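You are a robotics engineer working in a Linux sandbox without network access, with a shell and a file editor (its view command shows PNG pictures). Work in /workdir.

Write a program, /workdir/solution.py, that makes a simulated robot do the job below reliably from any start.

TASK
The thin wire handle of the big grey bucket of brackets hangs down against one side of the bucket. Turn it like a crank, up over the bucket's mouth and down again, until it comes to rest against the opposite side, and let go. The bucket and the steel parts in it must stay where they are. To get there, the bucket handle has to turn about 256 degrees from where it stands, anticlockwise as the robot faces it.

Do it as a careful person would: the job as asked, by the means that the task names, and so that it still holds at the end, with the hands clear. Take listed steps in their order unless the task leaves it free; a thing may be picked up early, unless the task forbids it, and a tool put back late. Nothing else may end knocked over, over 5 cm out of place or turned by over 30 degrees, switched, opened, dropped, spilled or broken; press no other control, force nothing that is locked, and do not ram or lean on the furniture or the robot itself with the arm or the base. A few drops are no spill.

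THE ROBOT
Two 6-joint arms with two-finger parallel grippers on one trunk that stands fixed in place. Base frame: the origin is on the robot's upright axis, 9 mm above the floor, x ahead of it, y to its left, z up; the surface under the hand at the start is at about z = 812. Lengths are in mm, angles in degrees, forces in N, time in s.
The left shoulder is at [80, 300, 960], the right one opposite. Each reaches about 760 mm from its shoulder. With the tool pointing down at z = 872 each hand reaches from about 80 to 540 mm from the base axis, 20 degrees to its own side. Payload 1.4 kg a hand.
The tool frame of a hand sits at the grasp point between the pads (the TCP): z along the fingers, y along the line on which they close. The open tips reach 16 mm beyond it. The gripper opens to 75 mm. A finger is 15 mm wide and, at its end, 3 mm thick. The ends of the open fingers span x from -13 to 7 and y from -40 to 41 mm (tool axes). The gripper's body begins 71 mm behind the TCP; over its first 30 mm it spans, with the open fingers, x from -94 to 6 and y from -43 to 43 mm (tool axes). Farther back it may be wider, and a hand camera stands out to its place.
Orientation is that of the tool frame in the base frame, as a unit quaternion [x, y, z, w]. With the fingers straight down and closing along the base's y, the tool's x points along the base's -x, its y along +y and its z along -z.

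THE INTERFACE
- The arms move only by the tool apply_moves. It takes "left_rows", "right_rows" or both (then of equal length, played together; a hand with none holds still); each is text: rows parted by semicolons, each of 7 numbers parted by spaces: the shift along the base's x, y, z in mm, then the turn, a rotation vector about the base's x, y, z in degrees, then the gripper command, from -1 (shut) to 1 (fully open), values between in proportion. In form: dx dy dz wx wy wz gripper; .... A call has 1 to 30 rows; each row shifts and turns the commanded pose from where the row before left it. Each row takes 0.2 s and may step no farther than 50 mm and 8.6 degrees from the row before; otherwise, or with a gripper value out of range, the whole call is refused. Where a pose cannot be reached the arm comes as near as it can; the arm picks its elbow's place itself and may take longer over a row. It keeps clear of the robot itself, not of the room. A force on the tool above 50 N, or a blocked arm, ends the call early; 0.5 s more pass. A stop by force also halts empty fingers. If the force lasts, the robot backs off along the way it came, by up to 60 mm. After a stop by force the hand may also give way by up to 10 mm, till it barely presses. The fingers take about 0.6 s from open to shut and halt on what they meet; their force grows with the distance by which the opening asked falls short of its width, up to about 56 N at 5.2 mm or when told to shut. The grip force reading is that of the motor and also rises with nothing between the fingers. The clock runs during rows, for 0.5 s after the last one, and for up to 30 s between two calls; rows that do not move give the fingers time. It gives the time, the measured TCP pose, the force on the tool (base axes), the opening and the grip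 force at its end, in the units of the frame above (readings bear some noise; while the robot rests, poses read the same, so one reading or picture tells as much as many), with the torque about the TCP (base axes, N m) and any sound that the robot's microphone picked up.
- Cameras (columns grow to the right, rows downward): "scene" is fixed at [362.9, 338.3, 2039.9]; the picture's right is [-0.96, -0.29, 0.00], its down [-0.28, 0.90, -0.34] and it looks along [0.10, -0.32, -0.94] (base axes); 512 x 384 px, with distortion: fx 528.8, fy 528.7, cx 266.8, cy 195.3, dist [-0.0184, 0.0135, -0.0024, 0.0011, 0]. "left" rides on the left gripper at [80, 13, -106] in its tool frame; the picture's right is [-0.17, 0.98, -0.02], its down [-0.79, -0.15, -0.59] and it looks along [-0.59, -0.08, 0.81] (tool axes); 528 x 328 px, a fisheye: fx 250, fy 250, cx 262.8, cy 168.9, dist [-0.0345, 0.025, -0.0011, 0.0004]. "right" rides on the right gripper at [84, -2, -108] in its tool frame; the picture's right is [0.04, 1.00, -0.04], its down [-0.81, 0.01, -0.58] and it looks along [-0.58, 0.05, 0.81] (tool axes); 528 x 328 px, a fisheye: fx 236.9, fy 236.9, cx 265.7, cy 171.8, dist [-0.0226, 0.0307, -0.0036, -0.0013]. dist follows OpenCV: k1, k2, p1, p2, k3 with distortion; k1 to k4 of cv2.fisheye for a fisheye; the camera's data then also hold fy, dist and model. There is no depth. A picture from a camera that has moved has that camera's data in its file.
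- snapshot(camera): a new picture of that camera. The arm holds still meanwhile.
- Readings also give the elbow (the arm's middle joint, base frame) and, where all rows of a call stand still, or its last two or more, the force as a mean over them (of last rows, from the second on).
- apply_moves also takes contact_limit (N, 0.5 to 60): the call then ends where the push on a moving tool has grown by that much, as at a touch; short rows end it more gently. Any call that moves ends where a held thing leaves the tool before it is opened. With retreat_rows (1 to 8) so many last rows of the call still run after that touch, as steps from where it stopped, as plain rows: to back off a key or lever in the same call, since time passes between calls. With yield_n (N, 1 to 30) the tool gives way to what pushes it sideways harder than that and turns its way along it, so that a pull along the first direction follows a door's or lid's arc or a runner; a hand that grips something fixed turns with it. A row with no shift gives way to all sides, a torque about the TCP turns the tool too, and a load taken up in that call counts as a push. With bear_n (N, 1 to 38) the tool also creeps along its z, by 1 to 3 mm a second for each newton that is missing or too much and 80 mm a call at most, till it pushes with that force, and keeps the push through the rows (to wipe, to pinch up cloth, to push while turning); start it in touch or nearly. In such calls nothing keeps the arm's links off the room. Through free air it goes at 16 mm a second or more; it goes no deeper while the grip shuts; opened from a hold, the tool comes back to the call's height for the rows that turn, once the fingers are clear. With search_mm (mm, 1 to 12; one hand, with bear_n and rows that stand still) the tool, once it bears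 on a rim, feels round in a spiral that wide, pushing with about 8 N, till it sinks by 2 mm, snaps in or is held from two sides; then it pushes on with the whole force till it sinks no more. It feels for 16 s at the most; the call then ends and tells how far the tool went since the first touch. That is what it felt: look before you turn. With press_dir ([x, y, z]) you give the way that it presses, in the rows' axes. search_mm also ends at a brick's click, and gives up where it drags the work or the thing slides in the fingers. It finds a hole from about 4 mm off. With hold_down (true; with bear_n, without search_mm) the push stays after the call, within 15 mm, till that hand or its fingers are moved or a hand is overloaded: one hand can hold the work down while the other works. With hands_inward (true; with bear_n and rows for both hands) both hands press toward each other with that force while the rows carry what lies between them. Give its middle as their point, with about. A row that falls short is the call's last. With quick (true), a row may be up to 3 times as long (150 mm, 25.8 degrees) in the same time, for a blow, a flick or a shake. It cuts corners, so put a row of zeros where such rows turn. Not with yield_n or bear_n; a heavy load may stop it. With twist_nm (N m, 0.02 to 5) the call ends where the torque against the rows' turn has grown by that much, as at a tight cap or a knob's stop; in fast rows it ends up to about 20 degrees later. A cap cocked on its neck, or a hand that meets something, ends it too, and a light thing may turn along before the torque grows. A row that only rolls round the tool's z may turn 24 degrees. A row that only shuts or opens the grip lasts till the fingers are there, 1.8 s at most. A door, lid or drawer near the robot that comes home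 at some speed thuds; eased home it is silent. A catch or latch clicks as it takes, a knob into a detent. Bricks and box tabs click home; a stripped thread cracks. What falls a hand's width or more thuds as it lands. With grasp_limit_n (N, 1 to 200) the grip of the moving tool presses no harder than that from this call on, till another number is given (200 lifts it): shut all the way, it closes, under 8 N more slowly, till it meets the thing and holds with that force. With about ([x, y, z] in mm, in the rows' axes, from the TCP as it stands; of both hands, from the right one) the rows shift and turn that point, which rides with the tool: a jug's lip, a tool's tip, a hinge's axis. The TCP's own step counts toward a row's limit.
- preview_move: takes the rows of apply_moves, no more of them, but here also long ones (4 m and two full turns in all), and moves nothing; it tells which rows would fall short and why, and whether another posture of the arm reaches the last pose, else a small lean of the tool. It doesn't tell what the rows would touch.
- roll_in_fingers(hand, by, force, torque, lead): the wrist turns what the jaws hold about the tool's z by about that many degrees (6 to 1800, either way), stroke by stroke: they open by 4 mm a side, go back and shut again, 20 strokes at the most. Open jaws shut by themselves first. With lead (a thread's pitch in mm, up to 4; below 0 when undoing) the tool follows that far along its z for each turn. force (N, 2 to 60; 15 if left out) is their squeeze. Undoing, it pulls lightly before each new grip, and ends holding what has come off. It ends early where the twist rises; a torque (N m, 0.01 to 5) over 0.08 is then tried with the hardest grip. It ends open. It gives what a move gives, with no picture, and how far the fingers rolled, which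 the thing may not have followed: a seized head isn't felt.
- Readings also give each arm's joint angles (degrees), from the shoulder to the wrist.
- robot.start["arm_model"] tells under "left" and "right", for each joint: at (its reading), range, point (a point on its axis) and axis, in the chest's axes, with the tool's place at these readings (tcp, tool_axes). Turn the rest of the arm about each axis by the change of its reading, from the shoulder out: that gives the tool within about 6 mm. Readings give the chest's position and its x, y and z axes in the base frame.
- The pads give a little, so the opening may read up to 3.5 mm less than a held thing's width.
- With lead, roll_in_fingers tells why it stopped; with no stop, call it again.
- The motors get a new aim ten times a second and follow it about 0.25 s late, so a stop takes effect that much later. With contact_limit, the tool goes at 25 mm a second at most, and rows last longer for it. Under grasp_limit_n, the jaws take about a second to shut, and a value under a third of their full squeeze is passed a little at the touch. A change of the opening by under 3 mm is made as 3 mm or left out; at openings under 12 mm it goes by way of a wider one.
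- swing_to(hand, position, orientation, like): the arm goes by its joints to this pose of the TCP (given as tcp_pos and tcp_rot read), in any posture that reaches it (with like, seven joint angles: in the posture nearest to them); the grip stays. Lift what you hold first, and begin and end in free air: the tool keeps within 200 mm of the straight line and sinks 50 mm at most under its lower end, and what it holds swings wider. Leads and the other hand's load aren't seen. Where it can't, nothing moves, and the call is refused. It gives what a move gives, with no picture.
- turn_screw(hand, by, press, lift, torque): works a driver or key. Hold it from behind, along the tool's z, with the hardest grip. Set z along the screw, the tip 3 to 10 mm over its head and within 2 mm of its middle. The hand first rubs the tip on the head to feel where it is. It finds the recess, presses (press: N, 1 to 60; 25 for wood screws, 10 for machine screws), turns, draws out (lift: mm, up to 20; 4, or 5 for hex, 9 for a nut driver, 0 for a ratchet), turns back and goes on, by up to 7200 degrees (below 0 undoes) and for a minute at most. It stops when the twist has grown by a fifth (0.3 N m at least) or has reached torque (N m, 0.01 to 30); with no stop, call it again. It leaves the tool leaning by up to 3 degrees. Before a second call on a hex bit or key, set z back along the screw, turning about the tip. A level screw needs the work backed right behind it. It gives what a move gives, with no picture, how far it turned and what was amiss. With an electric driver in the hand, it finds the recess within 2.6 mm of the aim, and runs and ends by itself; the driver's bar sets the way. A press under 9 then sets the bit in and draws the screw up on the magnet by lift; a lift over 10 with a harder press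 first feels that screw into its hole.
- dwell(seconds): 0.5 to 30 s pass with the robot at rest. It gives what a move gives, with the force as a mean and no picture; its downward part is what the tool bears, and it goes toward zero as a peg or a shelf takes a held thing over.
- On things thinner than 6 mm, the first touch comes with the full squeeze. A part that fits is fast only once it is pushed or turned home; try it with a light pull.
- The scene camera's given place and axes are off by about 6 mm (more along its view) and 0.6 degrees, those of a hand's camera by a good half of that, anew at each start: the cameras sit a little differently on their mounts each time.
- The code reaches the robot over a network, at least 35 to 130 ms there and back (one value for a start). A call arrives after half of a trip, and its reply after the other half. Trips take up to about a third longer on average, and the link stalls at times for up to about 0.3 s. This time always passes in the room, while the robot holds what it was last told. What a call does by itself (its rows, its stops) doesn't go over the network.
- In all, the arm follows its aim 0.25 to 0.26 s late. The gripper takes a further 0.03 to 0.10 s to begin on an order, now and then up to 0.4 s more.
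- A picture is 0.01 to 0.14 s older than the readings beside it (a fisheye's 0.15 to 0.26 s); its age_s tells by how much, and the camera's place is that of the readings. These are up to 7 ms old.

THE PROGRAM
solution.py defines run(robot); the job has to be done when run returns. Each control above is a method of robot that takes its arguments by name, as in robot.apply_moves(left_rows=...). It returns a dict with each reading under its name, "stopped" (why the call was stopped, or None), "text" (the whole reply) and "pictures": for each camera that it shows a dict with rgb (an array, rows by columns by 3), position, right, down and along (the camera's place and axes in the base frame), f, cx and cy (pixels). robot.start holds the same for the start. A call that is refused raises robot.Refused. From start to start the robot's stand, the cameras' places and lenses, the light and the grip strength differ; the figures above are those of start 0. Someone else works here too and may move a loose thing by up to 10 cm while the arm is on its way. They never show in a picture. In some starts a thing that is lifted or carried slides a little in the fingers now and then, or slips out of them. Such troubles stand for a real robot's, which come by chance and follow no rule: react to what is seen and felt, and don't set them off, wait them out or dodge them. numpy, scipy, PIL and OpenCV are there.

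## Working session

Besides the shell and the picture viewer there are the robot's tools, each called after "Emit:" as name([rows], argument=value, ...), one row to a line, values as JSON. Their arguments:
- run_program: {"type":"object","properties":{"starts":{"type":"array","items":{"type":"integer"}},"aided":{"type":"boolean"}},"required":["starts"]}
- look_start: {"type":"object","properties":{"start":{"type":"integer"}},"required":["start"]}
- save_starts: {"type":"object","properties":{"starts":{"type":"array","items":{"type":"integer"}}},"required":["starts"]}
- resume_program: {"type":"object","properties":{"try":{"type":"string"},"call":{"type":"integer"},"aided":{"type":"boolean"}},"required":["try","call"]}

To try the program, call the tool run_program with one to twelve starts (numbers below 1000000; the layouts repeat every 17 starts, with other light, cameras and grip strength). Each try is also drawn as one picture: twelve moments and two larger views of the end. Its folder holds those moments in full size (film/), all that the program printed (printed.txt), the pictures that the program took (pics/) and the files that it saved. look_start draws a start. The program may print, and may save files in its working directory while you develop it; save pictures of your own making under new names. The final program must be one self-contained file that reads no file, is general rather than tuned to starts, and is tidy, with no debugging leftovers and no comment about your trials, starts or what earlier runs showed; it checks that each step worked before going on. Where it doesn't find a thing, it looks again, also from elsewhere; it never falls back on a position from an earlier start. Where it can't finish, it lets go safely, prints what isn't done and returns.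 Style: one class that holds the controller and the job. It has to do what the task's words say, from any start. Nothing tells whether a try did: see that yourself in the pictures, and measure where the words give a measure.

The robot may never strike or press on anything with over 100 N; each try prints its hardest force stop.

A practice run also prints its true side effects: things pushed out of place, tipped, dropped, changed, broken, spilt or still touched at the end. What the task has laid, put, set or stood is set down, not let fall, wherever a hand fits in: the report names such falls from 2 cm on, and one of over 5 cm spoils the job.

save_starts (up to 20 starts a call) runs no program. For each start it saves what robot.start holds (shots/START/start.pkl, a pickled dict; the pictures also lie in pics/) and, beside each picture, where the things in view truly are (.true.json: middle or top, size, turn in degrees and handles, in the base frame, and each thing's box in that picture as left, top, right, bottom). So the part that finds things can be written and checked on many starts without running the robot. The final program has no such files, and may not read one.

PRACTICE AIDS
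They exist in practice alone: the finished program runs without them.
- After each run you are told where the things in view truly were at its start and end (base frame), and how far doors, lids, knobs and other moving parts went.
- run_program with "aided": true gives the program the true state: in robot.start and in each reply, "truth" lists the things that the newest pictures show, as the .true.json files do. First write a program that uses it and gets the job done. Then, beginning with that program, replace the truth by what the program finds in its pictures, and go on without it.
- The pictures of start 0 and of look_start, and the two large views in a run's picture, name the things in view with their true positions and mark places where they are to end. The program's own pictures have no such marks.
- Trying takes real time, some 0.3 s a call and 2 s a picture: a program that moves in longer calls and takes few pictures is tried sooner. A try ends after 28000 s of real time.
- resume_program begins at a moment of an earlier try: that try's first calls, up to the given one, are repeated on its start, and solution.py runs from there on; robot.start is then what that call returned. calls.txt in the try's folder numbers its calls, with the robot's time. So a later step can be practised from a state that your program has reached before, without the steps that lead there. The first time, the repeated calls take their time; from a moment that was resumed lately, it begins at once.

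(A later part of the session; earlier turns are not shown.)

View /workdir/m0.png

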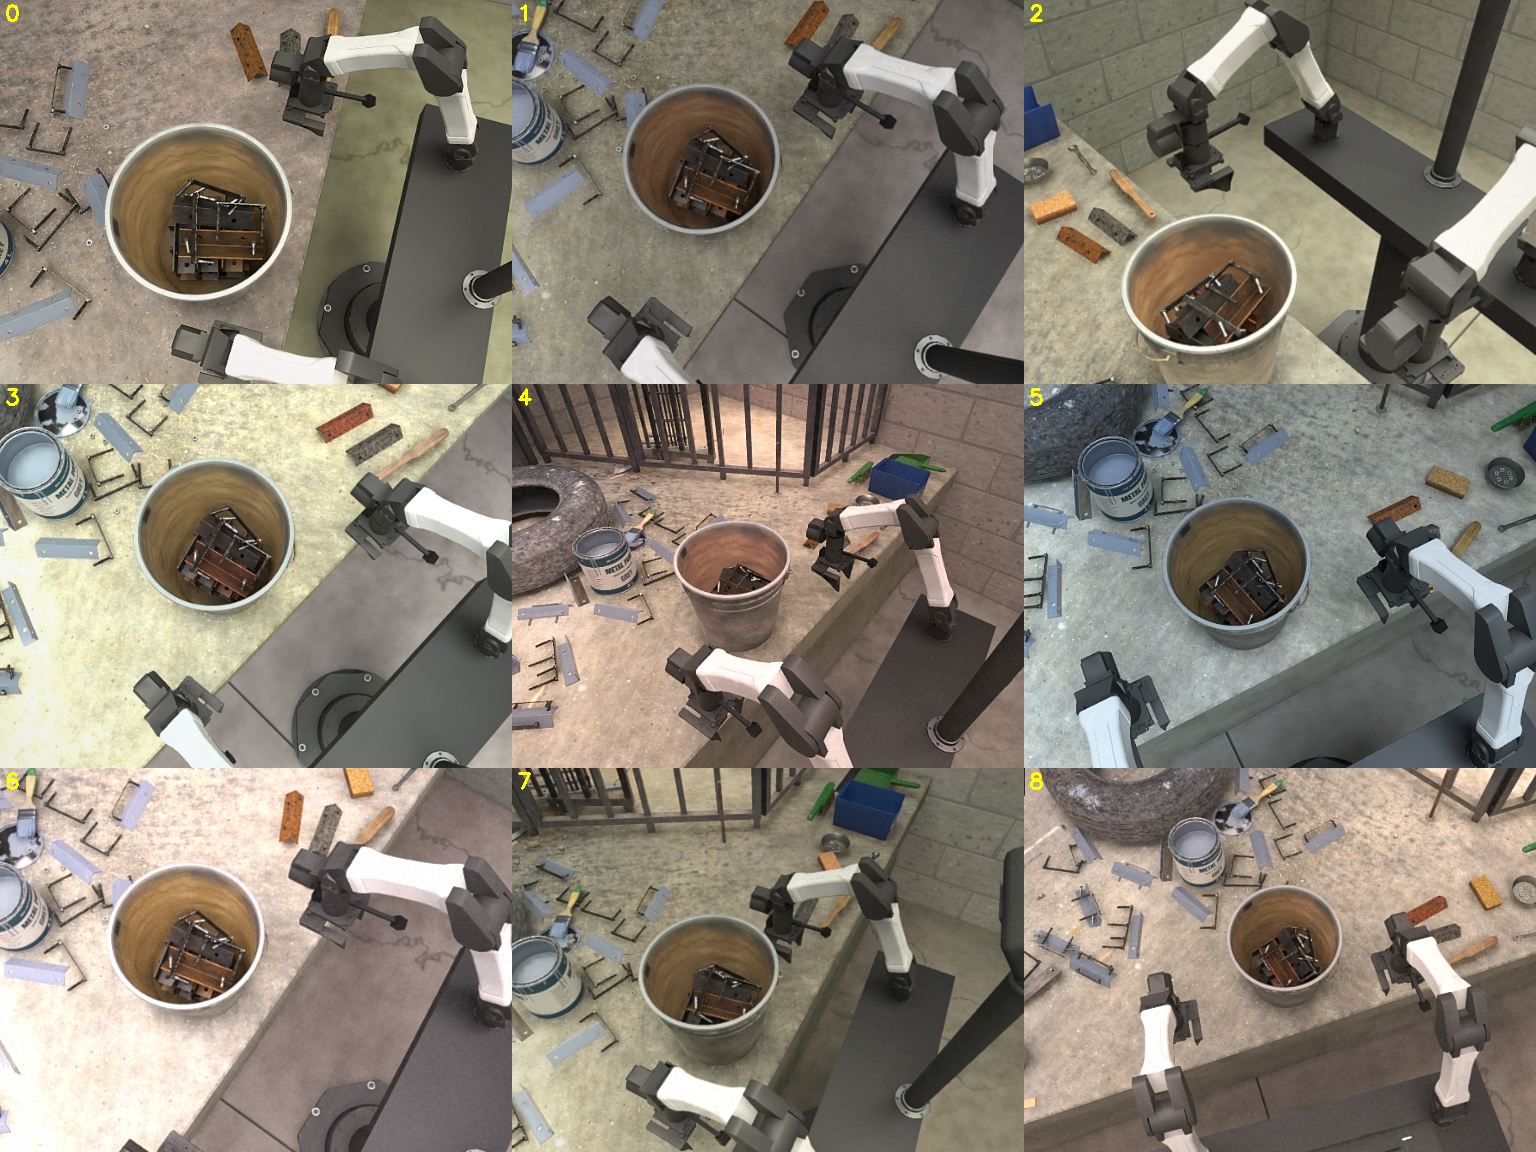

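View /workdir/m1.png

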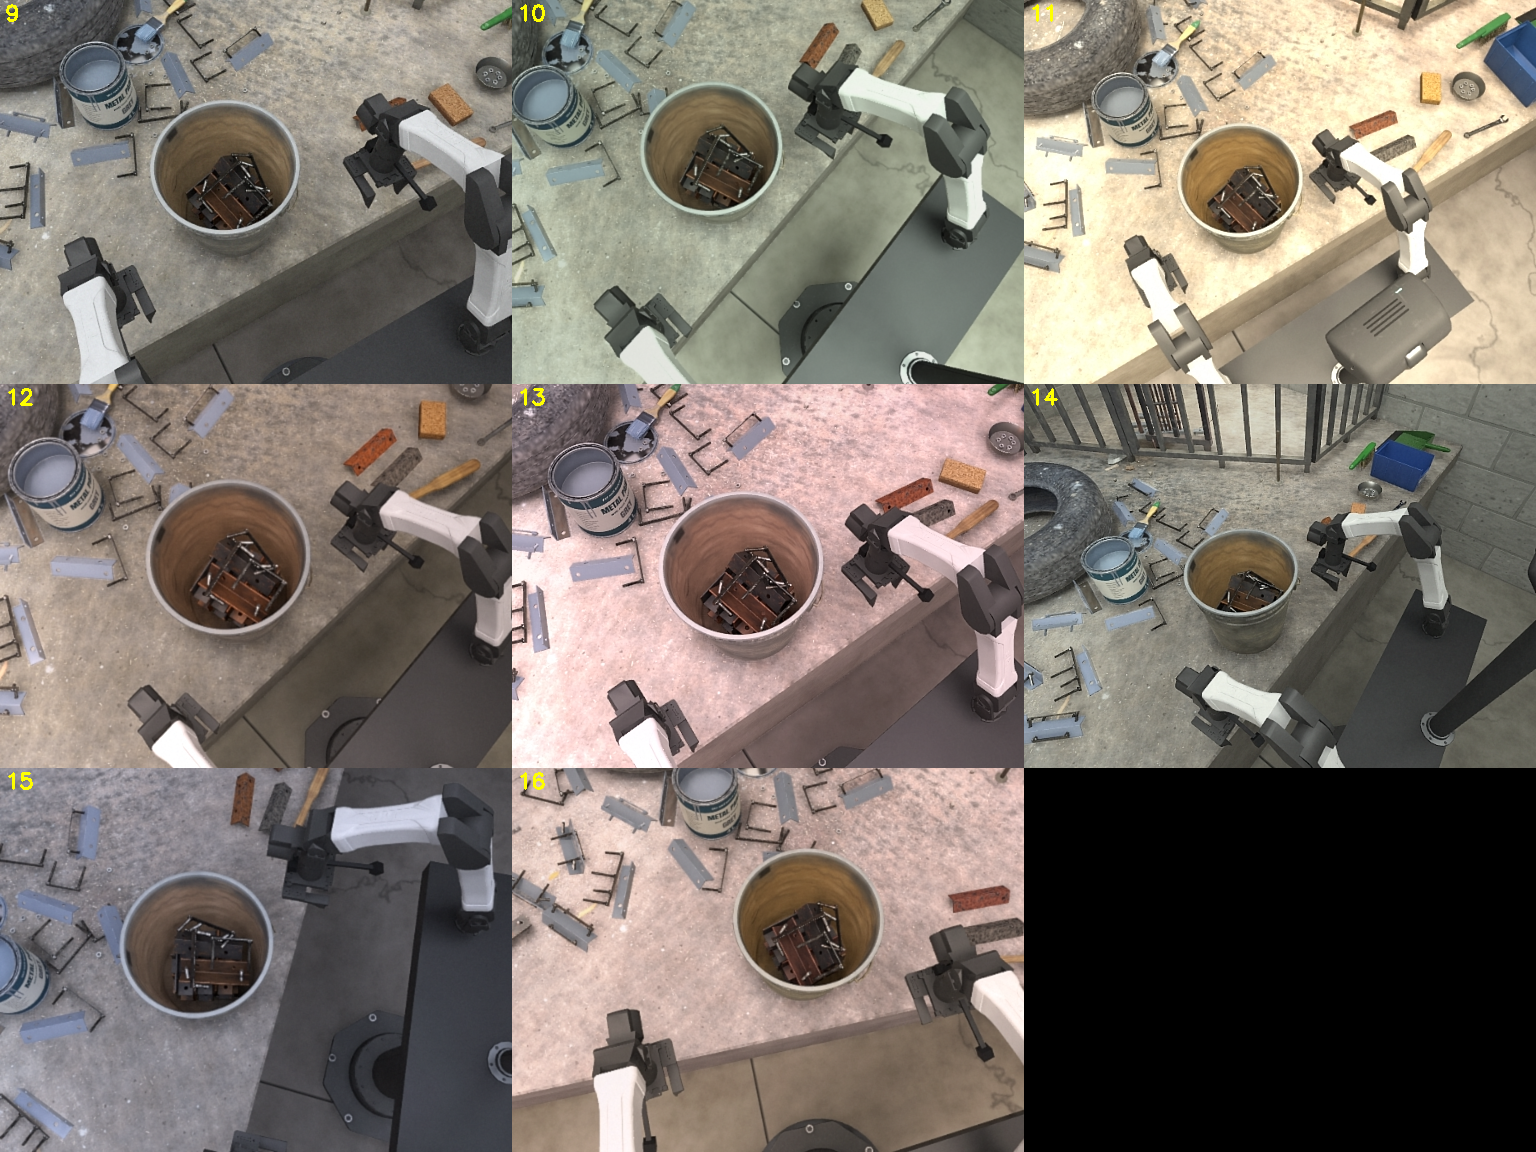

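```bash
cd /workdir; cat > kin.py <<'E'
import numpy as np, json, pickle
from scipy.spatial.transform import Rotation as Rot
from scipy.optimize import least_squares
def unit(v): 
    v=np.asarray(v,float); return v/np.linalg.norm(v)
def rod(ax,deg):
    a=np.radians(deg); x,y,z=ax
    K=np.array([[0,-z,y],[z,0,-x],[-y,x,0]])
    return np.eye(3)+np.sin(a)*K+(1-np.cos(a))*K@K
class Arm:
    def __init__(s,st,hand):
        m=st['arm_model'][hand]; idx=[0,1,3,4,5,6]
        A=np.array(st['chest axes']).T; o=np.array(st['chest position'])
        s.at=np.array(m['at'])[idx]; s.rng=np.array(m['range'])[idx]
        s.pt=np.array(m['point'])[idx]@A.T+o; s.ax=np.array([unit(a) for a in np.array(m['axis'])[idx]@A.T])
        s.tcp=A@np.array(m['tcp'])+o; s.R=A@np.array(m['tool_axes']).T
    def fk(s,q,pts=False):
        R=np.eye(3); t=np.zeros(3); P=[]
        for i in range(6):
            P.append(R@s.pt[i]+t)
            r=rod(s.ax[i],q[i]-s.at[i])
            t=t+R@(s.pt[i]-r@s.pt[i]); R=R@r
        if pts: return R@s.tcp+t,R@s.R,np.array(P)
        return R@s.tcp+t,R@s.R
    def ik(s,p,R,q0):
        def f(q):
            pp,RR=s.fk(q); return np.r_[pp-p,Rot.from_matrix(RR@R.T).as_rotvec()*200]
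        r=least_squares(f,np.clip(q0,s.rng[:,0]+1,s.rng[:,1]-1),bounds=(s.rng[:,0],s.rng[:,1]))
        return r.x,np.linalg.norm(r.fun)
def load(s):
    st=pickle.load(open(f'shots/{s}/start.pkl','rb'))
    T={t['name']:t for t in json.load(open(f'shots/{s}/pics/000_scene.true.json'))['things']}
    return st,T
E
cat > t2.py <<'E'
from kin import *
np.set_printoptions(precision=0,suppress=True,linewidth=150)
for s in (0,3,7,16):
    st,T=load(s); arm=Arm(st,'right'); h=T['bucket handle']
    C=np.array(h['pivot']); a=unit(h['axis']); Z=np.array([0,0,1.]); sd=np.cross(Z,a); R=np.linalg.norm(np.array(h['handles'][0])-C)
    print(s,R/T['bucket']['size'][0],sd)
    for phi,k in ((45,0.6),(55,0.6)):
        q=np.array([0,20,100,0,90,0.]); ph=np.radians(phi); out={}
        for ths in ([90,60,30,0,-38],[90,120,150,180,218]):
          q=np.array([0,20,100,0,90,0.])
          for th in ths:
            t=np.radians(th); r=np.cos(t)*sd+np.sin(t)*Z
            P=C+0.92*R*np.cos(ph)*a+R*np.sin(ph)*r
            tan=unit(-0.92*np.sin(ph)*a+np.cos(ph)*r)
            z=-unit(a+k*np.cos(t)*sd+0.2*max(0,np.sin(t))*Z)
            y=unit(np.cross(tan,z)); x=np.cross(y,z)
            q,e=arm.ik(P,np.c_[x,y,z],q); out[th]=(q,e,x)
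        for th in sorted(out): print('  ',phi,th,out[th][0],round(out[th][1],1),out[th][2]*100)
E
python3 t2.py
```

```text
0 0.5724399187840741 [ 0. -1.  0.]
   45 -38 [  9.  29. 127. -65.  47. 118.] 2.8 [-69.  53.  49.]
   45 0 [  4.  20. 111. -40.  35.  90.] 0.0 [-85.  53.   0.]
   45 30 [ 7. 10. 97. -9. 43. 60.] 0.0 [-77.  50. -41.]
   45 60 [21.  4. 84. 12. 67. 33.] 0.0 [-51.  35. -78.]
   45 90 [ 44.   7.  72.  22. 106.   3.] 0.0 [-17.  -9. -98.]
   45 120 [ 62.  22.  60.  23. 140. -26.] 0.0 [ -2. -62. -78.]
   45 150 [ 69.  36.  58.  10. 159. -52.] 0.0 [ -4. -91. -41.]
   45 180 [ 71.  43.  73. -27. 165. -90.] 0.0 [  -6. -100.   -0.]
   45 218 [  69.   45.   97.  -51.  157. -118.] 1.5 [  3. -87.  49.]
   55 -38 [  8.  36. 119. -65.  45. 116.] 0.0 [-72.  55.  44.]
   55 0 [  2.  26. 102. -38.  34.  90.] 0.0 [-85.  53.   0.]
   55 30 [ 6. 16. 86. -5. 41. 62.] 0.0 [-77.  51. -38.]
   55 60 [19. 11. 72. 18. 65. 35.] 0.0 [-53.  37. -76.]
   55 90 [ 43.  16.  56.  30. 105.   3.] 0.0 [-17.  -9. -98.]
   55 120 [ 61.  34.  37.  34. 140. -28.] 0.0 [ -1. -65. -76.]
   55 150 [ 69.  49.  33.  22. 159. -54.] 0.0 [ -4. -92. -38.]
   55 180 [ 71.  52.  58. -20. 165. -90.] 0.0 [  -6. -100.   -0.]
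   55 218 [  68.   52.   87.  -49.  156. -116.] 0.0 [  3. -90.  44.]
3 0.5715039000698382 [ 0. -1.  0.]
   45 -38 [  1.  47. 104. -59.  40. 118.] 2.5 [-68.  55.  49.]
   45 0 [ -3.  40.  88. -38.  30.  90.] 0.0 [-84.  54.   0.]
   45 30 [ -0.  29.  79. -10.  36.  59.] 0.0 [-76.  51. -41.]
   45 60 [ 9. 18. 76.  7. 57. 31.] 0.0 [-51.  36. -78.]
   45 90 [28. 13. 75. 13. 92.  0.] 0.0 [-18.  -9. -98.]
   45 120 [ 47.  21.  72.   8. 127. -30.] 0.0 [ -3. -62. -78.]
   45 150 [ 56.  33.  73.  -7. 147. -58.] 0.0 [ -6. -91. -41.]
   45 180 [ 59.  43.  82. -35. 153. -90.] 0.0 [  -9. -100.   -0.]
   45 218 [  55.   49.   99.  -57.  144. -118.] 2.3 [  1. -87.  49.]
   55 -38 [  0.  53.  94. -57.  39. 116.] 0.0 [-70.  56.  44.]
   55 0 [ -4.  47.  76. -33.  29.  90.] 0.0 [-84.  54.   0.]
   55 30 [-1. 37. 66. -3. 36. 61.] 0.0 [-76.  52. -38.]
   55 60 [ 9. 26. 61. 14. 57. 33.] 0.0 [-52.  38. -76.]
   55 90 [28. 21. 60. 20. 92.  0.] 0.0 [-18.  -9. -98.]
   55 120 [ 47.  29.  56.  16. 127. -32.] 0.0 [ -2. -65. -76.]
   55 150 [ 57.  41.  57.   1. 148. -60.] 0.0 [ -6. -92. -38.]
   55 180 [ 59.  51.  69. -29. 154. -90.] 0.0 [  -9. -100.   -0.]
   55 218 [  55.   56.   88.  -54.  145. -116.] 0.0 [  1. -90.  44.]
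7 0.5732575239351438 [ 0. -1.  0.]
   45 -38 [  0.  21. 149. -79.  43. 118.] 2.6 [-64.  60.  49.]
   45 0 [ -6.   5. 134. -49.  31.  90.] 0.0 [-80.  61.   0.]
   45 30 [ -2.  -9. 120. -13.  39.  60.] 0.0 [-71.  57. -41.]
   45 60 [ 15. -17. 107.  10.  67.  33.] 0.0 [-48.  39. -78.]
   45 90 [ 45. -12.  96.  19. 113.   5.] 0.0 [-18.  -7. -98.]
   45 120 [ 65.   5.  86.  18. 149. -22.] 0.0 [ -8. -62. -78.]
   45 150 [ 72.  21.  82.   9. 167. -44.] 0.0 [-13. -90. -41.]
   45 180 [ 74.  32.  96. -38. 173. -90.] 0.0 [-16. -99.  -0.]
   45 218 [  71.   38.  116.  -62.  165. -118.] 1.0 [ -6. -87.  49.]
   55 -38 [ -1.  28. 142. -80.  42. 116.] 0.0 [-66.  61.  44.]
   55 0 [ -8.  11. 127. -48.  30.  90.] 0.0 [-80.  61.   0.]
   55 30 [ -3.  -2. 112. -11.  38.  61.] 0.0 [-72.  58. -38.]
   55 60 [ 13. -10.  98.  12.  65.  35.] 0.0 [-49.  42. -76.]
   55 90 [ 43.  -6.  86.  23. 111.   4.] 0.0 [-18.  -7. -98.]
   55 120 [ 64.  12.  74.  22. 148. -24.] 0.0 [ -7. -65. -76.]
   55 150 [ 71.  28.  70.  13. 166. -47.] 0.0 [-13. -92. -38.]
   55 180 [ 73.  39.  86. -34. 172. -90.] 0.0 [-16. -99.  -0.]
   55 218 [  70.   44.  107.  -61.  164. -116.] 0.0 [ -6. -90.  44.]
16 0.5717031086538226 [ 0. -1.  0.]
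   45 -38 [ -8.  59. 110. -78.  36. 118.] 2.3 [-63.  61.  49.]
   45 0 [-12.  47. 103. -60.  26.  90.] 0.0 [-78.  62.   0.]
   45 30 [-10.  29. 105. -35.  33.  58.] 0.0 [-70.  59. -41.]
   45 60 [ -0.  12. 109. -20.  53.  30.] 0.0 [-47.  40. -78.]
   45 90 [ 20.   3. 113. -15.  89.  -0.] 0.0 [-18.  -7. -98.]
   45 120 [ 40.  12. 110. -20. 125. -31.] 0.0 [ -9. -61. -78.]
   45 150 [ 50.  29. 106. -35. 146. -58.] 0.0 [-15. -90. -41.]
   45 180 [ 52.  46. 105. -61. 153. -90.] 0.0 [-18. -98.  -0.]
   45 218 [  48.   59.  111.  -79.  143. -118.] 2.4 [ -7. -87.  49.]
   55 -38 [ -9.  65. 100. -75.  35. 116.] 0.0 [-64.  63.  44.]
   55 0 [-13.  51.  94. -55.  26.  90.] 0.0 [-78.  62.   0.]
   55 30 [-10.  34.  95. -30.  32.  60.] 0.0 [-71.  60. -38.]
   55 60 [ -0.  16. 101. -15.  53.  32.] 0.0 [-48.  43. -76.]
   55 90 [ 20.   7. 104. -10.  89.  -0.] 0.0 [-18.  -7. -98.]
   55 120 [ 40.  16. 101. -16. 126. -33.] 0.0 [ -8. -64. -76.]
   55 150 [ 50.  33.  97. -30. 147. -60.] 0.0 [-15. -91. -38.]
   55 180 [ 53.  51.  96. -56. 153. -90.] 0.0 [-18. -98.  -0.]
   55 218 [  49.   64.  102.  -76.  144. -116.] 0.0 [ -8. -90.  44.]
```

```bash
cd /workdir; sed '/^def load/,$d' kin.py > base.py; cat >> base.py <<'E'
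Z=np.array([0,0,1.])
np.set_printoptions(precision=1,suppress=True,linewidth=170)
class Ctl:
    def __init__(s,robot):
        s.r=robot; s.last=robot.start; s.arm={h:Arm(robot.start,h) for h in('left','right')}
        s.cmd={h:s.pose(h) for h in s.arm}; s.grip={'left':1,'right':1}; s.log=[]
    def pose(s,h): return np.array(s.last[h+'_tcp_pos']),Rot.from_quat(s.last[h+'_tcp_rot']).as_matrix()
    def q(s,h): return np.array(s.last[h+'_joint angles'])[[0,1,3,4,5,6]]
    def path(s,h,poses,step=45,ang=8,**kw):
        rows=[]; p,R=s.cmd[h]
        for p1,R1 in poses:
            d=p1-p; w=Rot.from_matrix(R1@R.T).as_rotvec(degrees=True)
            n=max(1,int(np.ceil(max(np.linalg.norm(d)/step,np.linalg.norm(w)/ang))))
            rows+=[np.r_[d/n,w/n,s.grip[h]]]*n; p,R=p1,R1
        for i in range(0,len(rows),30):
            s.last=s.r.apply_moves(**{h+'_rows':'; '.join(' '.join('%.3f'%v for v in r) for r in rows[i:i+30])},**kw)
            if s.last['stopped']: print('STOP',s.last['text']); break
        s.cmd[h]=(p,R)
        pp,RR=s.pose(h)
        print(h,'t',s.last['t'],'err',pp-p,Rot.from_matrix(RR@R.T).as_rotvec(degrees=True),'F',s.last[h+'_wrist_force'],'q',s.q(h),'w',s.last[h+'_gripper_width'],list(s.last.get('pictures',{})))
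    def joints(s,h,q1):
        q0=s.q(h); n=int(np.abs(q1-q0).max()/6)+1
        s.path(h,[s.arm[h].fk(q0+(q1-q0)*(i+1)/n) for i in range(n)])
    def snap(s,c,tag=''):
        r=s.r.snapshot(camera=c); s.log.append((tag,c,r)); return r
def frame(z,x):
    z=unit(z); y=unit(np.cross(z,x)); return np.c_[np.cross(y,z),y,z]
E
cat base.py > solution.py; cat >> solution.py <<'E'
def run(robot):
    c=Ctl(robot); print(robot.start['truth'] if not isinstance(robot.start['truth'],list) else type(robot.start['truth']))
    tr=robot.start['truth']; tr=tr['things'] if isinstance(tr,dict) else tr
    T={t['name']:t for t in tr}; h=T['bucket handle']
    C=np.array(h['pivot']); a=unit(h['axis']); sd=np.cross(Z,a); R=np.linalg.norm(np.array(h['handles'][0])-C)
    p,Rm=c.cmd['right']; c.path('right',[(p+[-40,-20,120],Rm)]); print(c.last['text'])
    p,Rm=c.cmd['left']; c.path('left',[(p+[-20,100,120],Rm)])
    A=c.arm['right']
    def go(h,p,R):
        q,e=c.arm[h].ik(p,R,c.q(h)); print('ik',q,e); c.joints(h,q); c.snap(h)
    # left: look at bucket from its left
    pl=np.array([430,420,C[2]-20]); d=unit((C-pl)*[1,1,0]); go('left',pl,frame(d-0.9*Z,-Z))
    pr=np.array([C[0]-130,C[1]-330,C[2]-20]); d=unit((C-pr)*[1,1,0]); go('right',pr,frame(d-0.9*Z,-Z))
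    pr=np.array([C[0]-250,C[1]-250,C[2]+20]); d=unit((C-pr)*[1,1,0]); go('right',pr,frame(d-0.9*Z,-Z))
    t=np.radians(-38); ph=np.radians(50); r=np.cos(t)*sd+np.sin(t)*Z
    P=C+0.92*R*np.cos(ph)*a+R*np.sin(ph)*r
    tan=unit(-0.92*np.sin(ph)*a+np.cos(ph)*r); z=-unit(a+0.6*np.cos(t)*sd); y=unit(np.cross(tan,z)); Rg=np.c_[np.cross(y,z),y,z]
    go('right',P-z*100,Rg); c.snap('scene')
    go('right',P-z*50,Rg); c.snap('scene')
    for g in (0,-0.4,-1):
        c.grip['right']=g; c.path('right',[c.cmd['right']]); c.snap('right')
    pickle.dump(c.log,open('log.pkl','wb'))
E
```

```text
(no output)
```

Emit:
run_program(starts=[0], aided=true)

```text
start 0: the program ran to its end; ended at 22 s after 20 calls; force stops 0; side effects: none; picture: runs/002_start0/film.png
truly, at the start (base frame, mm): bucket handle middle [627.0, -43.0, 994.0], turned to -38.0 degrees (shut -38.0, open 218.0); bare bracket middle [548.0, 133.0, 829.0], turned -165.0 degrees; scaly bracket middle [537.0, -486.0, 827.0], turned -76.0 degrees; rusty bracket middle [553.0, 114.0, 911.0], turned 18.0 degrees; wide bolt strap middle [521.0, 112.0, 1012.0], turned 15.0 degrees; rusty bracket middle [524.0, 102.0, 998.0], turned 15.0 degrees; wire brush middle [437.0, -528.0, 832.0], turned -81.0 degrees; bare bracket middle [508.0, 50.0, 870.0], turned -72.0 degrees; bare bracket middle [554.0, 71.0, 870.0], turned -75.0 degrees; rusty bracket middle [525.0, 59.0, 952.0], turned 107.0 degrees; bucket middle [567.0, 74.0, 971.0], turned 47.0 degrees; bare bracket middle [575.0, 68.0, 911.0], turned 15.0 degrees; bare bracket middle [573.0, 74.0, 952.0], turned 106.0 degrees; rusty bracket middle [603.0, 85.0, 870.0], turned -74.0 degrees; wide bolt strap middle [569.0, 81.0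, 1001.0], turned 107.0 degrees; bare bracket middle [621.0, 92.0, 952.0], turned 108.0 degrees
truly, at the end (base frame, mm): bucket handle middle [627.0, -43.0, 994.0], turned to -38.0 degrees (shut -38.0, open 218.0); wide bolt strap middle [581.0, 9.0, 994.0], turned -8.0 degrees; narrow bolt strap middle [573.0, 4.0, 985.0], turned 175.0 degrees; narrow bolt strap middle [498.0, 54.0, 1027.0], turned 16.0 degrees; bare bracket middle [562.0, 38.0, 998.0], turned 12.0 degrees; rusty bracket middle [525.0, 59.0, 952.0], turned 107.0 degrees; bucket middle [567.0, 74.0, 971.0], turned 47.0 degrees; bare bracket middle [508.0, 50.0, 870.0], turned -72.0 degrees; bare bracket middle [573.0, 74.0, 952.0], turned 106.0 degrees; wide bolt strap middle [569.0, 81.0, 1001.0], turned 107.0 degrees; rusty bracket middle [524.0, 102.0, 998.0], turned 15.0 degrees; bare bracket middle [575.0, 68.0, 911.0], turned 15.0 degrees; wide bolt strap middle [521.0, 112.0, 1012.0], turned 15.0 degrees; bare bracket middle [554.0, 71.0, 870.0], turned -75.0 degrees; bare bracket middle [621.0, 92.0, 952.0], turned 108.0 degrees; rusty bracket middle [553.0, 114.0, 911.0], turned 18.0 degrees
truly, parts that move: bucket handle turns from -38 (shut) to 218 (open) degrees: -38 at the start, -38 to -38 on the way, -38 at the end
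<class 'list'>
right t 1.2 err [-1.4  1.9 -4.7] [-0.   0.8 -0.2] F [0.1, 0.7, -2.7] q [-2.8 16.  82.  82.8 90.3 -3.2] w 75.0 []
t: 1.2
left_tcp_pos: [398.5, 301.3, 885.9]
left_tcp_rot: [-0.001, 1.0, -0.003, 0.003]
left_wrist_force: [-0.3, 0.1, 0.3]
left_ft_torque: [0.01, -0.01, -0.04]
left_gripper_width: 75.0
left_grip_force: 0.1
left_joint angles: [-0.3, 26.6, 0.0, 93.2, 59.8, 89.7, -0.3]
left_elbow: [198.0, 301.0, 1196.0]
right_tcp_pos: [355.7, -317.9, 999.5]
right_tcp_rot: [-0.003, 1.0, -0.002, -0.007]
right_wrist_force: [0.1, 0.7, -2.7]
right_ft_torque: [-0.01, -0.07, -0.07]
right_gripper_width: 75.0
right_grip_force: 0.2
right_joint angles: [-2.8, 16.0, 0.0, 82.0, 82.8, 90.3, -3.2]
right_elbow: [153.1, -305.1, 1213.9]
right joints allow a turn about the tool's z of: [130.0, -120.0]
chest position: [-0.1, 0.1, 960.0]
chest axes: [[1.0, 0.0, 0.0], [0.0, 1.0, 0.0], [0.0, 0.0, 1.0]]
left t 2.6 err [-0.8 -0.1  0.3] [ 0.3 -0.2  0.2] F [-6.1, -2.3, -3.5] q [-15.7  23.4  70.2  85.9  89.8 -15.5] w 75.0 []
ik [-30.2  20.6  66.7  88.   42.3 -92.7] 38.468848168217285
left t 5.8 err [-0.1 -0.  -7.8] [-0.6  1.3  0.3] F [-2.7, -4.2, -4.4] q [-30.1  21.2  67.6  87.6  42.5 -92.2] w 75.0 []
ik [ -7.3  14.3  72.   78.4  43.9 -69.2] 7.99619542609733e-12
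right t 8.9 err [-1.   0.8 -6.1] [-0.2  1.5 -0.2] F [-4.1, 1.0, -4.5] q [ -7.   14.8  72.5  78.5  44.4 -68.7] w 75.0 []
ik [ 16.8 -22.4 100.6  57.4  69.4 -19.8] 3.428405258576991e-13
right t 11.5 err [ 0.7 -0.5 -0.6] [-0.   0.4  0.4] F [2.9, -2.0, 2.6] q [ 16.3 -21.9 100.2  57.9  68.8 -20.2] w 75.0 []
ik [ -3.7  24.2 139.6 -73.7  33.7 117.5] 2.96811335349535e-13
right t 16.8 err [0.9 1.7 4.2] [-0.3 -0.7  0.2] F [-0.3, 1.3, 5.4] q [ -3.4  23.5 139.1 -72.9  33.8 117.1] w 75.0 []
ik [  3.   28.2 132.  -70.2  40.4 117.5] 1.1698662698739548e-09
right t 18.0 err [-2.7 -1.3  3.3] [-0.2 -0.7  0.3] F [-4.7, -0.8, 1.7] q [  2.8  27.5 132.4 -70.5  39.9 117.3] w 75.0 []
right t 19.2 err [-1.4 -0.9  0.9] [-0.  -0.2 -0.2] F [-1.4, 0.2, 0.0] q [  3.   27.8 132.4 -70.4  40.5 117.6] w 37.9 []
right t 20.3 err [-1.4 -0.7  0.9] [-0.  -0.2 -0.2] F [-1.7, -0.6, 1.6] q [  3.   27.8 132.4 -70.5  40.5 117.6] w 23.0 []
right t 21.5 err [-1.4 -0.7  0.8] [-0.  -0.2 -0.2] F [-1.0, -1.1, 0.0] q [  3.   27.8 132.4 -70.5  40.5 117.6] w 0.0 []
```

```bash
cd /workdir; ls runs/002_start0 runs/002_start0/pics runs/002_start0/film; cat > mont.py <<'E'
import sys,cv2,numpy as np,glob,os
def mont(files,out,cols=3,size=None):
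    ims=[]
    for f in files:
        im=cv2.imread(f) if isinstance(f,str) else f
        if size: im=cv2.resize(im,size)
        if isinstance(f,str): cv2.putText(im,os.path.basename(f)[:-4],(3,14),0,0.5,(0,255,255),1)
        ims.append(im)
    H=max(i.shape[0] for i in ims); W=max(i.shape[1] for i in ims)
    M=np.zeros((H*((len(ims)+cols-1)//cols),W*cols,3),np.uint8)
    for k,i in enumerate(ims): M[k//cols*H:k//cols*H+i.shape[0],k%cols*W:k%cols*W+i.shape[1]]=i
    cv2.imwrite(out,M)
if __name__=='__main__': mont(sys.argv[3:],sys.argv[1],int(sys.argv[2]))
E
python3 mont.py m.png 3 $(ls runs/002_start0/pics/*.png | grep -v 000_)
```

```text
runs/002_start0:
calls.txt
film
film.png
log.pkl
pics
printed.txt
solution.py

runs/002_start0/film:
00_0s.png
01_6s.png
02_6s.png
03_11s.png
04_11s.png
05_17s.png
06_17s.png
07_17s.png
08_17s.png
09_18s.png
10_18s.png
11_22s.png

runs/002_start0/pics:
000_left.json
000_left.png
000_right.json
000_right.png
000_scene.json
000_scene.png
005_left.json
005_left.png
007_right.json
007_right.png
010_right.json
010_right.png
013_right.json
013_right.png
014_scene.json
014_scene.png
016_right.json
016_right.png
017_scene.json
017_scene.png
019_right.json
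019_right.png
021_right.json
021_right.png
023_right.json
023_right.png
```

View /workdir/m.png

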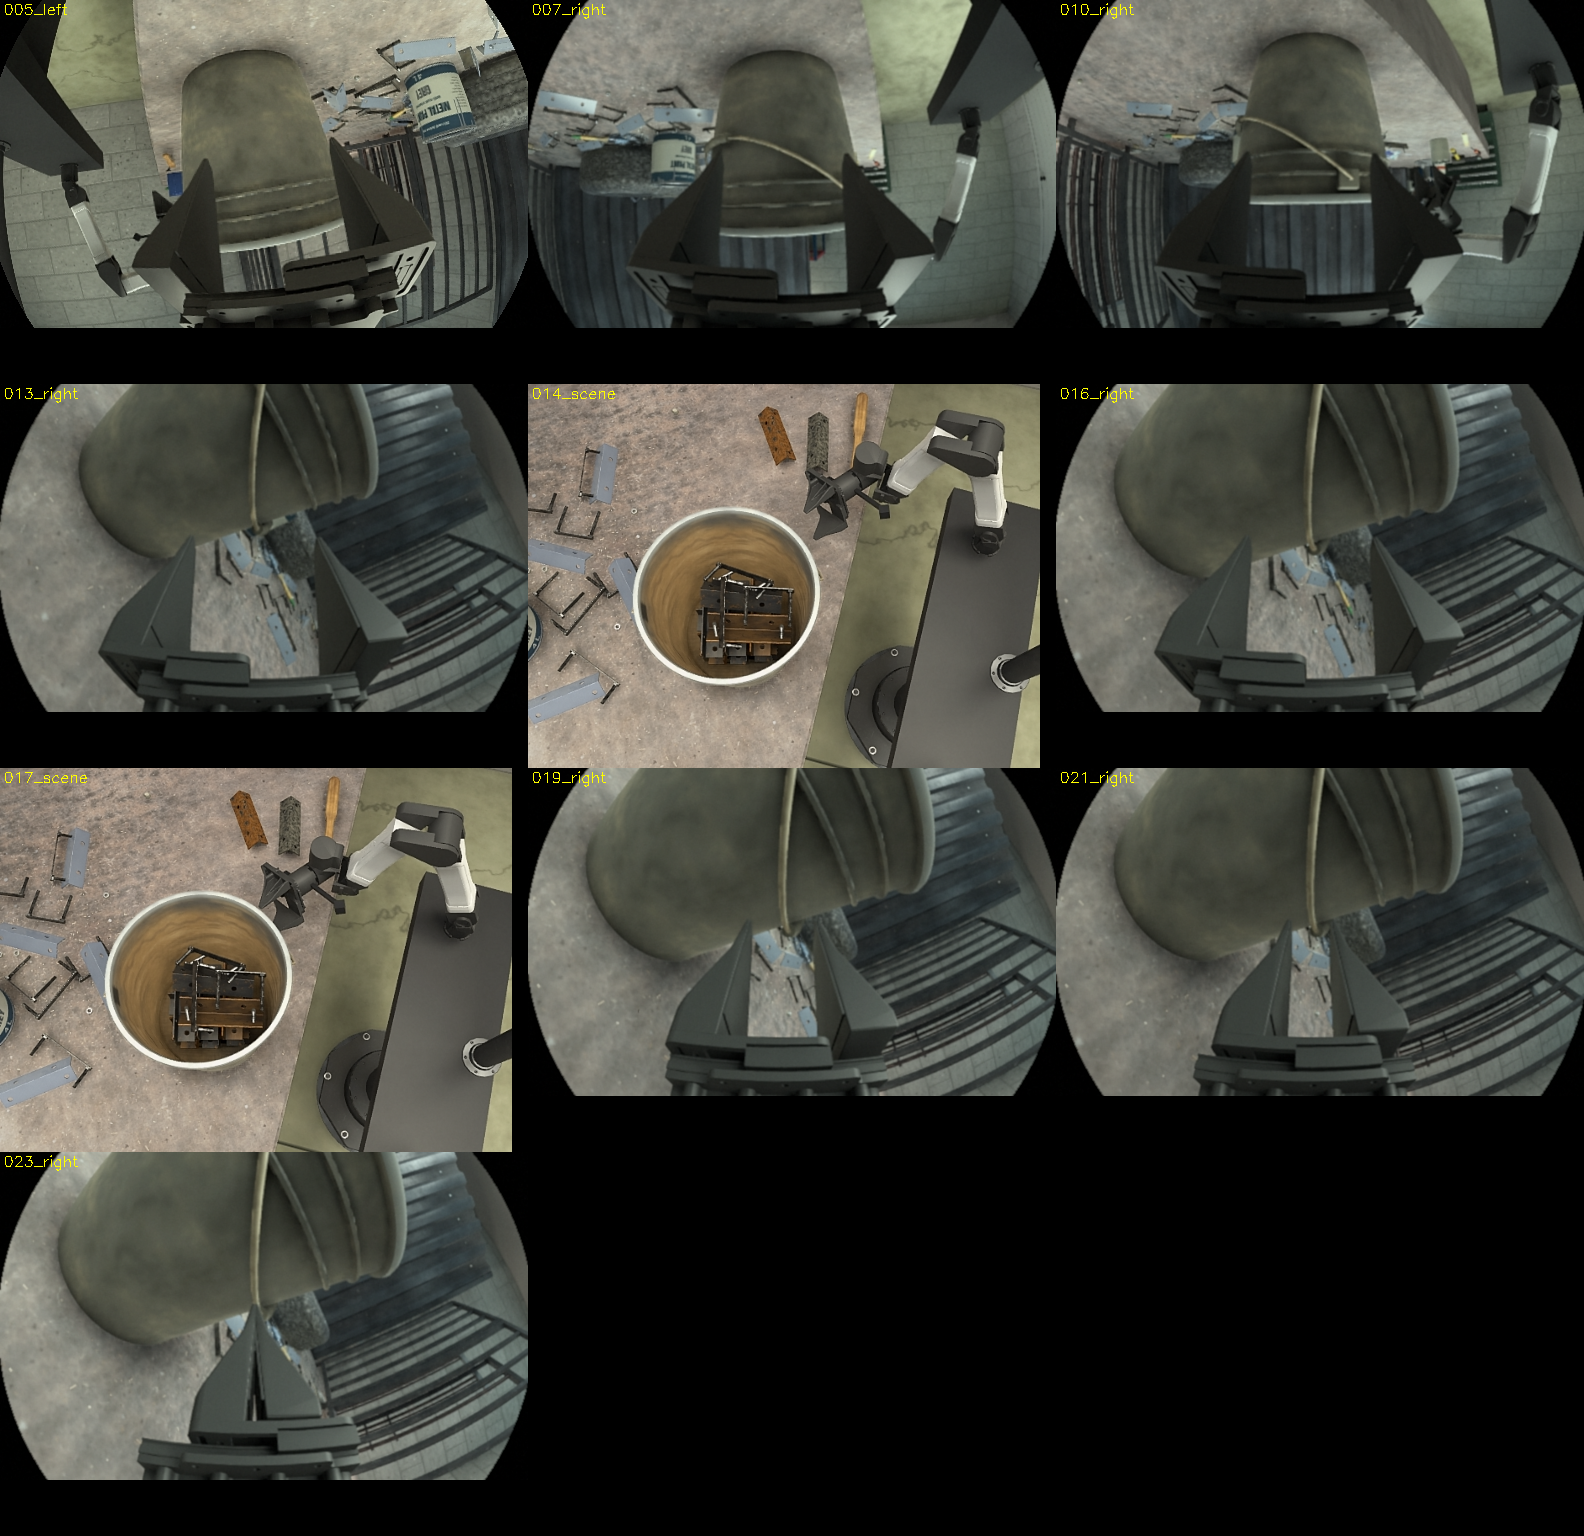

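View /workdir/runs/002_start0/film.png

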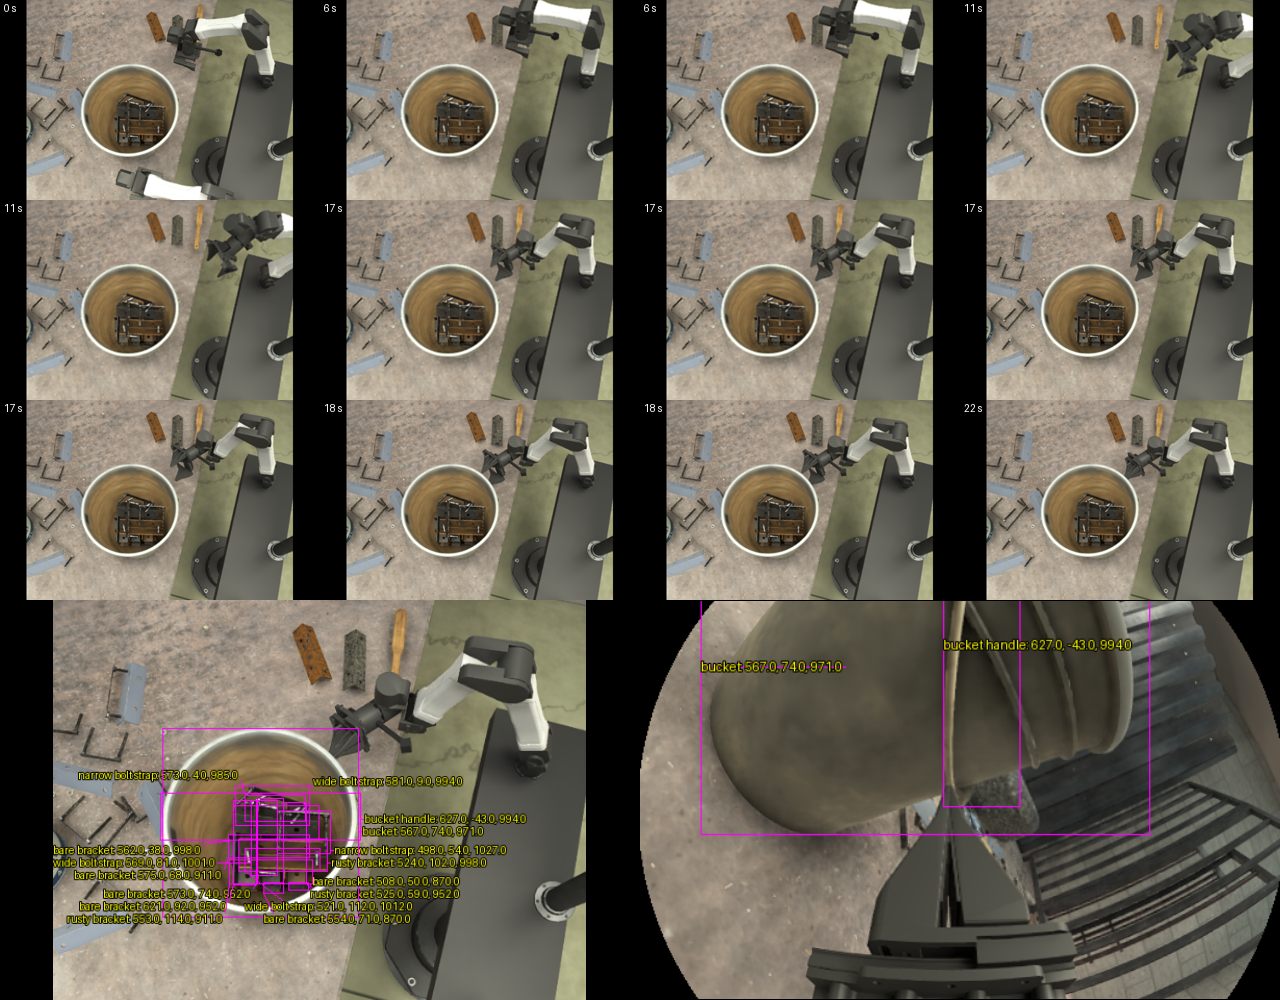

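```bash
cd /workdir; python3 -c "
import cv2,numpy as np
from mont import mont
a=cv2.imread('runs/002_start0/pics/007_right.png')[20:260,140:380]; b=cv2.imread('runs/002_start0/pics/010_right.png')[10:250,140:380]
c=cv2.imread('shots/2/pics/000_scene.png')[144:384,70:310];d=cv2.imread('shots/4/pics/000_scene.png')[120:280,140:300]
mont([cv2.resize(i,(720,720),interpolation=cv2.INTER_CUBIC) for i in (a[::-1,::-1],b[::-1,::-1],c,d)],'m.png',2)
"
```

```text
(no output)
```

View /workdir/m.png

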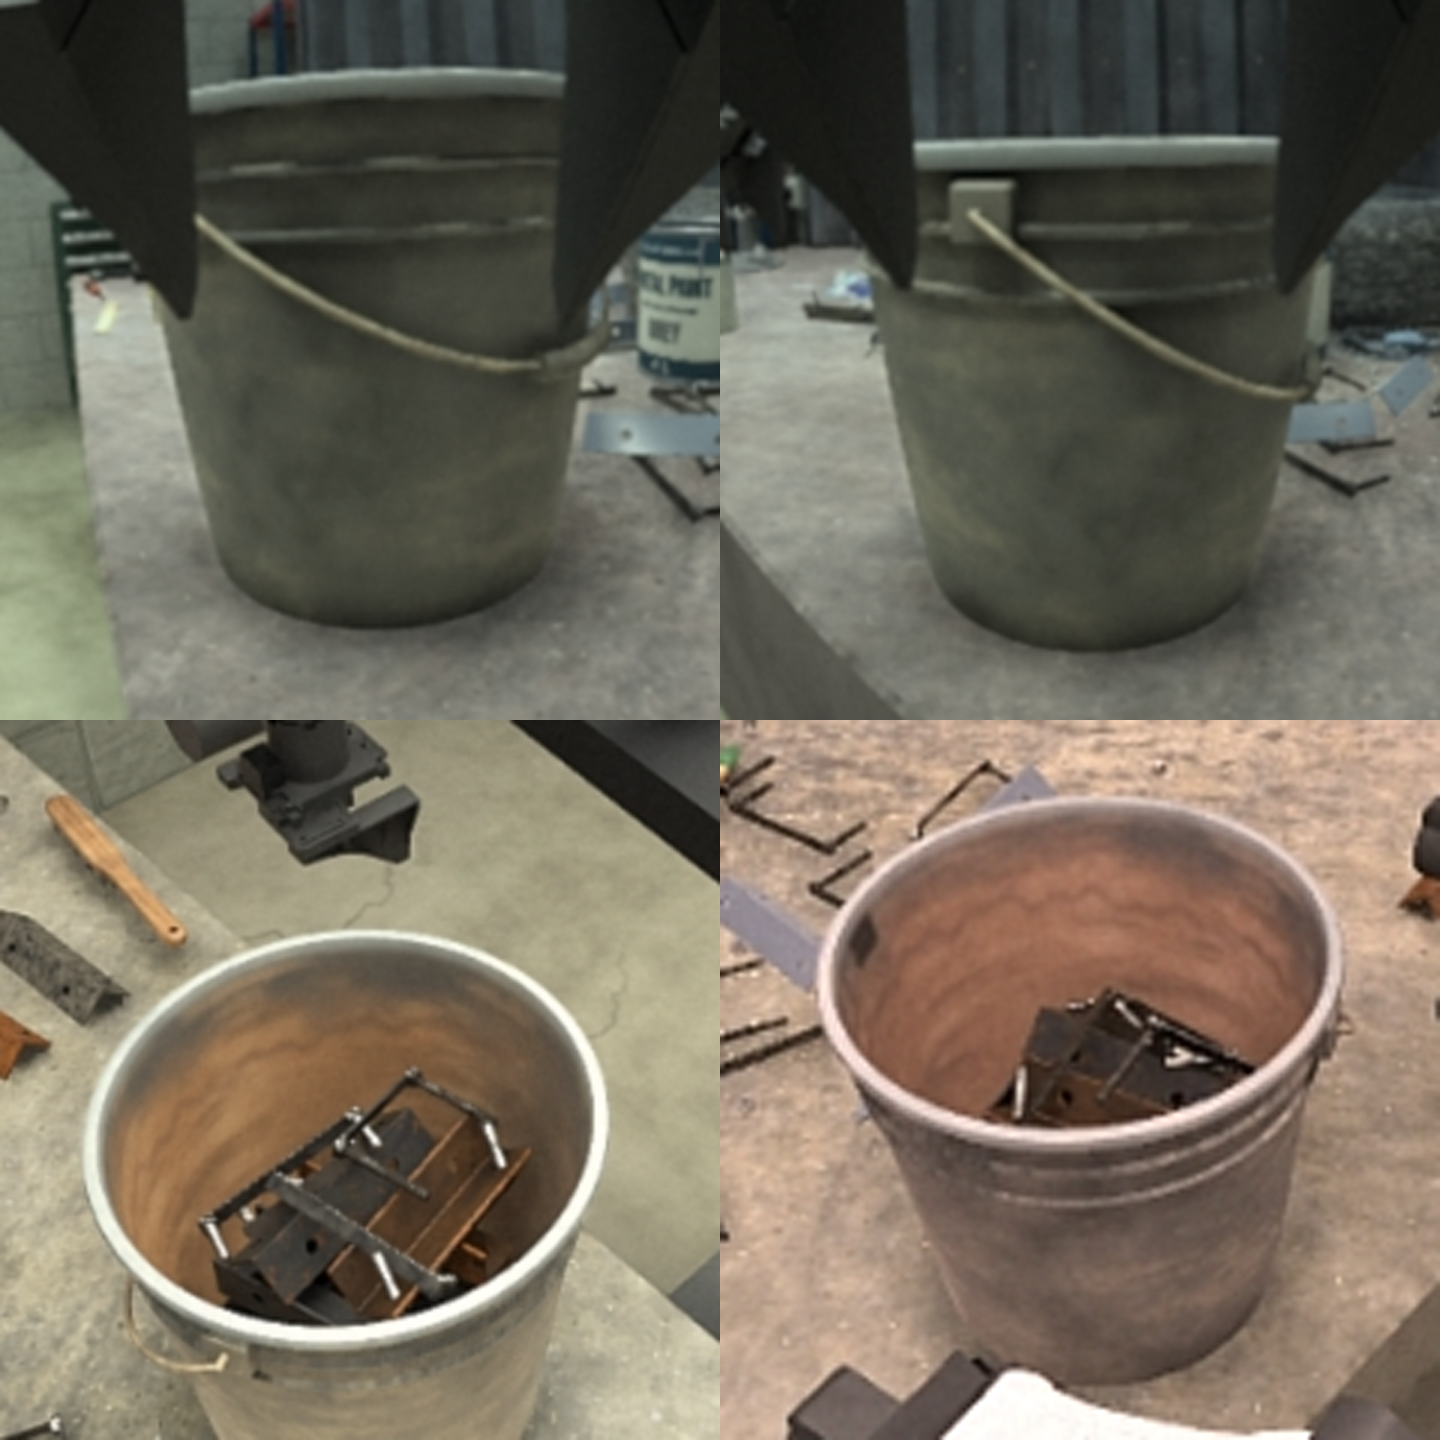

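```bash
cd /workdir; cat > cam.py <<'E'
import numpy as np,cv2
from kin import *
Z=np.array([0,0,1.])
class Cam:
    def __init__(s,p):
        s.rgb=p['rgb']; s.o=np.array(p['position'],float); s.R=np.c_[p['right'],p['down'],p['along']]
        s.f=np.array([p['f'],p.get('fy',p['f'])]); s.c=np.array([p['cx'],p['cy']]); s.d=np.array(p.get('dist',[0]*5),float); s.fish=p.get('model')=='fisheye'
    def proj(s,P):
        X=(P-s.o)@s.R
        if s.fish:
            r=np.hypot(X[...,0],X[...,1])+1e-9; t=np.arctan2(r,X[...,2]); k=s.d; t2=t*t
            u=X[...,:2]*(t*(1+t2*(k[0]+t2*(k[1]+t2*(k[2]+t2*k[3]))))/r)[...,None]
        else:
            x=X[...,0]/X[...,2]; y=X[...,1]/X[...,2]; r2=x*x+y*y; k1,k2,p1,p2,k3=s.d; g=1+r2*(k1+r2*(k2+r2*k3))
            u=np.stack([x*g+2*p1*x*y+p2*(r2+2*x*x),y*g+p1*(r2+2*y*y)+2*p2*x*y],-1)
        return u*s.f+s.c
def ring(c,r,n=90):
    t=np.linspace(0,2*np.pi,n,endpoint=False); return c+r*np.c_[np.cos(t),np.sin(t),0*t]
def draw(im,uv,k,col,r=1):
    for u in uv:
        if np.all(np.abs(u)<3000): cv2.circle(im,tuple(np.round((u+.5)*k-.5).astype(int)),r,col,-1)
E
cat > t3.py <<'E'
from cam import *
from mont import mont
log=pickle.load(open('runs/002_start0/log.pkl','rb'))
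ims=[]
def ov(p,T,box):
    c=Cam(p); h=T['bucket handle']; b=T['bucket']; D=b['size'][0]
    C=np.array(h['pivot']); a=unit(h['axis']); sd=np.cross(Z,a); R=.5724*D
    k=3; im=cv2.resize(c.rgb[:,:,::-1],None,fx=k,fy=k,interpolation=cv2.INTER_CUBIC)
    draw(im,c.proj(ring(np.r_[C[:2],b['foot_top_z'][1]-5],D/2-5)),k,(0,0,255))
    draw(im,c.proj(ring(np.r_[C[:2],b['foot_top_z'][0]],D*.38)),k,(0,0,255))
    ph=np.radians(np.arange(0,181,5))[:,None]; t=np.radians(-38)
    draw(im,c.proj(C+.53*D*np.cos(ph)*a+R*np.sin(ph)*(np.cos(t)*sd+np.sin(t)*Z)),k,(255,0,255))
    x,y=box; ims.append(im[y*k:(y+240)*k,x*k:(x+250)*k])
st,T=load(0)
ov(log[2][2]['pictures']['right'],T,(140,10)); ov(log[3][2]['pictures']['right'],T,(140,0))
ov(log[1][2]['pictures']['right'],T,(140,10))
st,T=load(2); ov(st['pictures']['scene'],T,(60,144))
mont(ims,'m.png',2)
E
python3 t3.py
```

```text
(no output)
```

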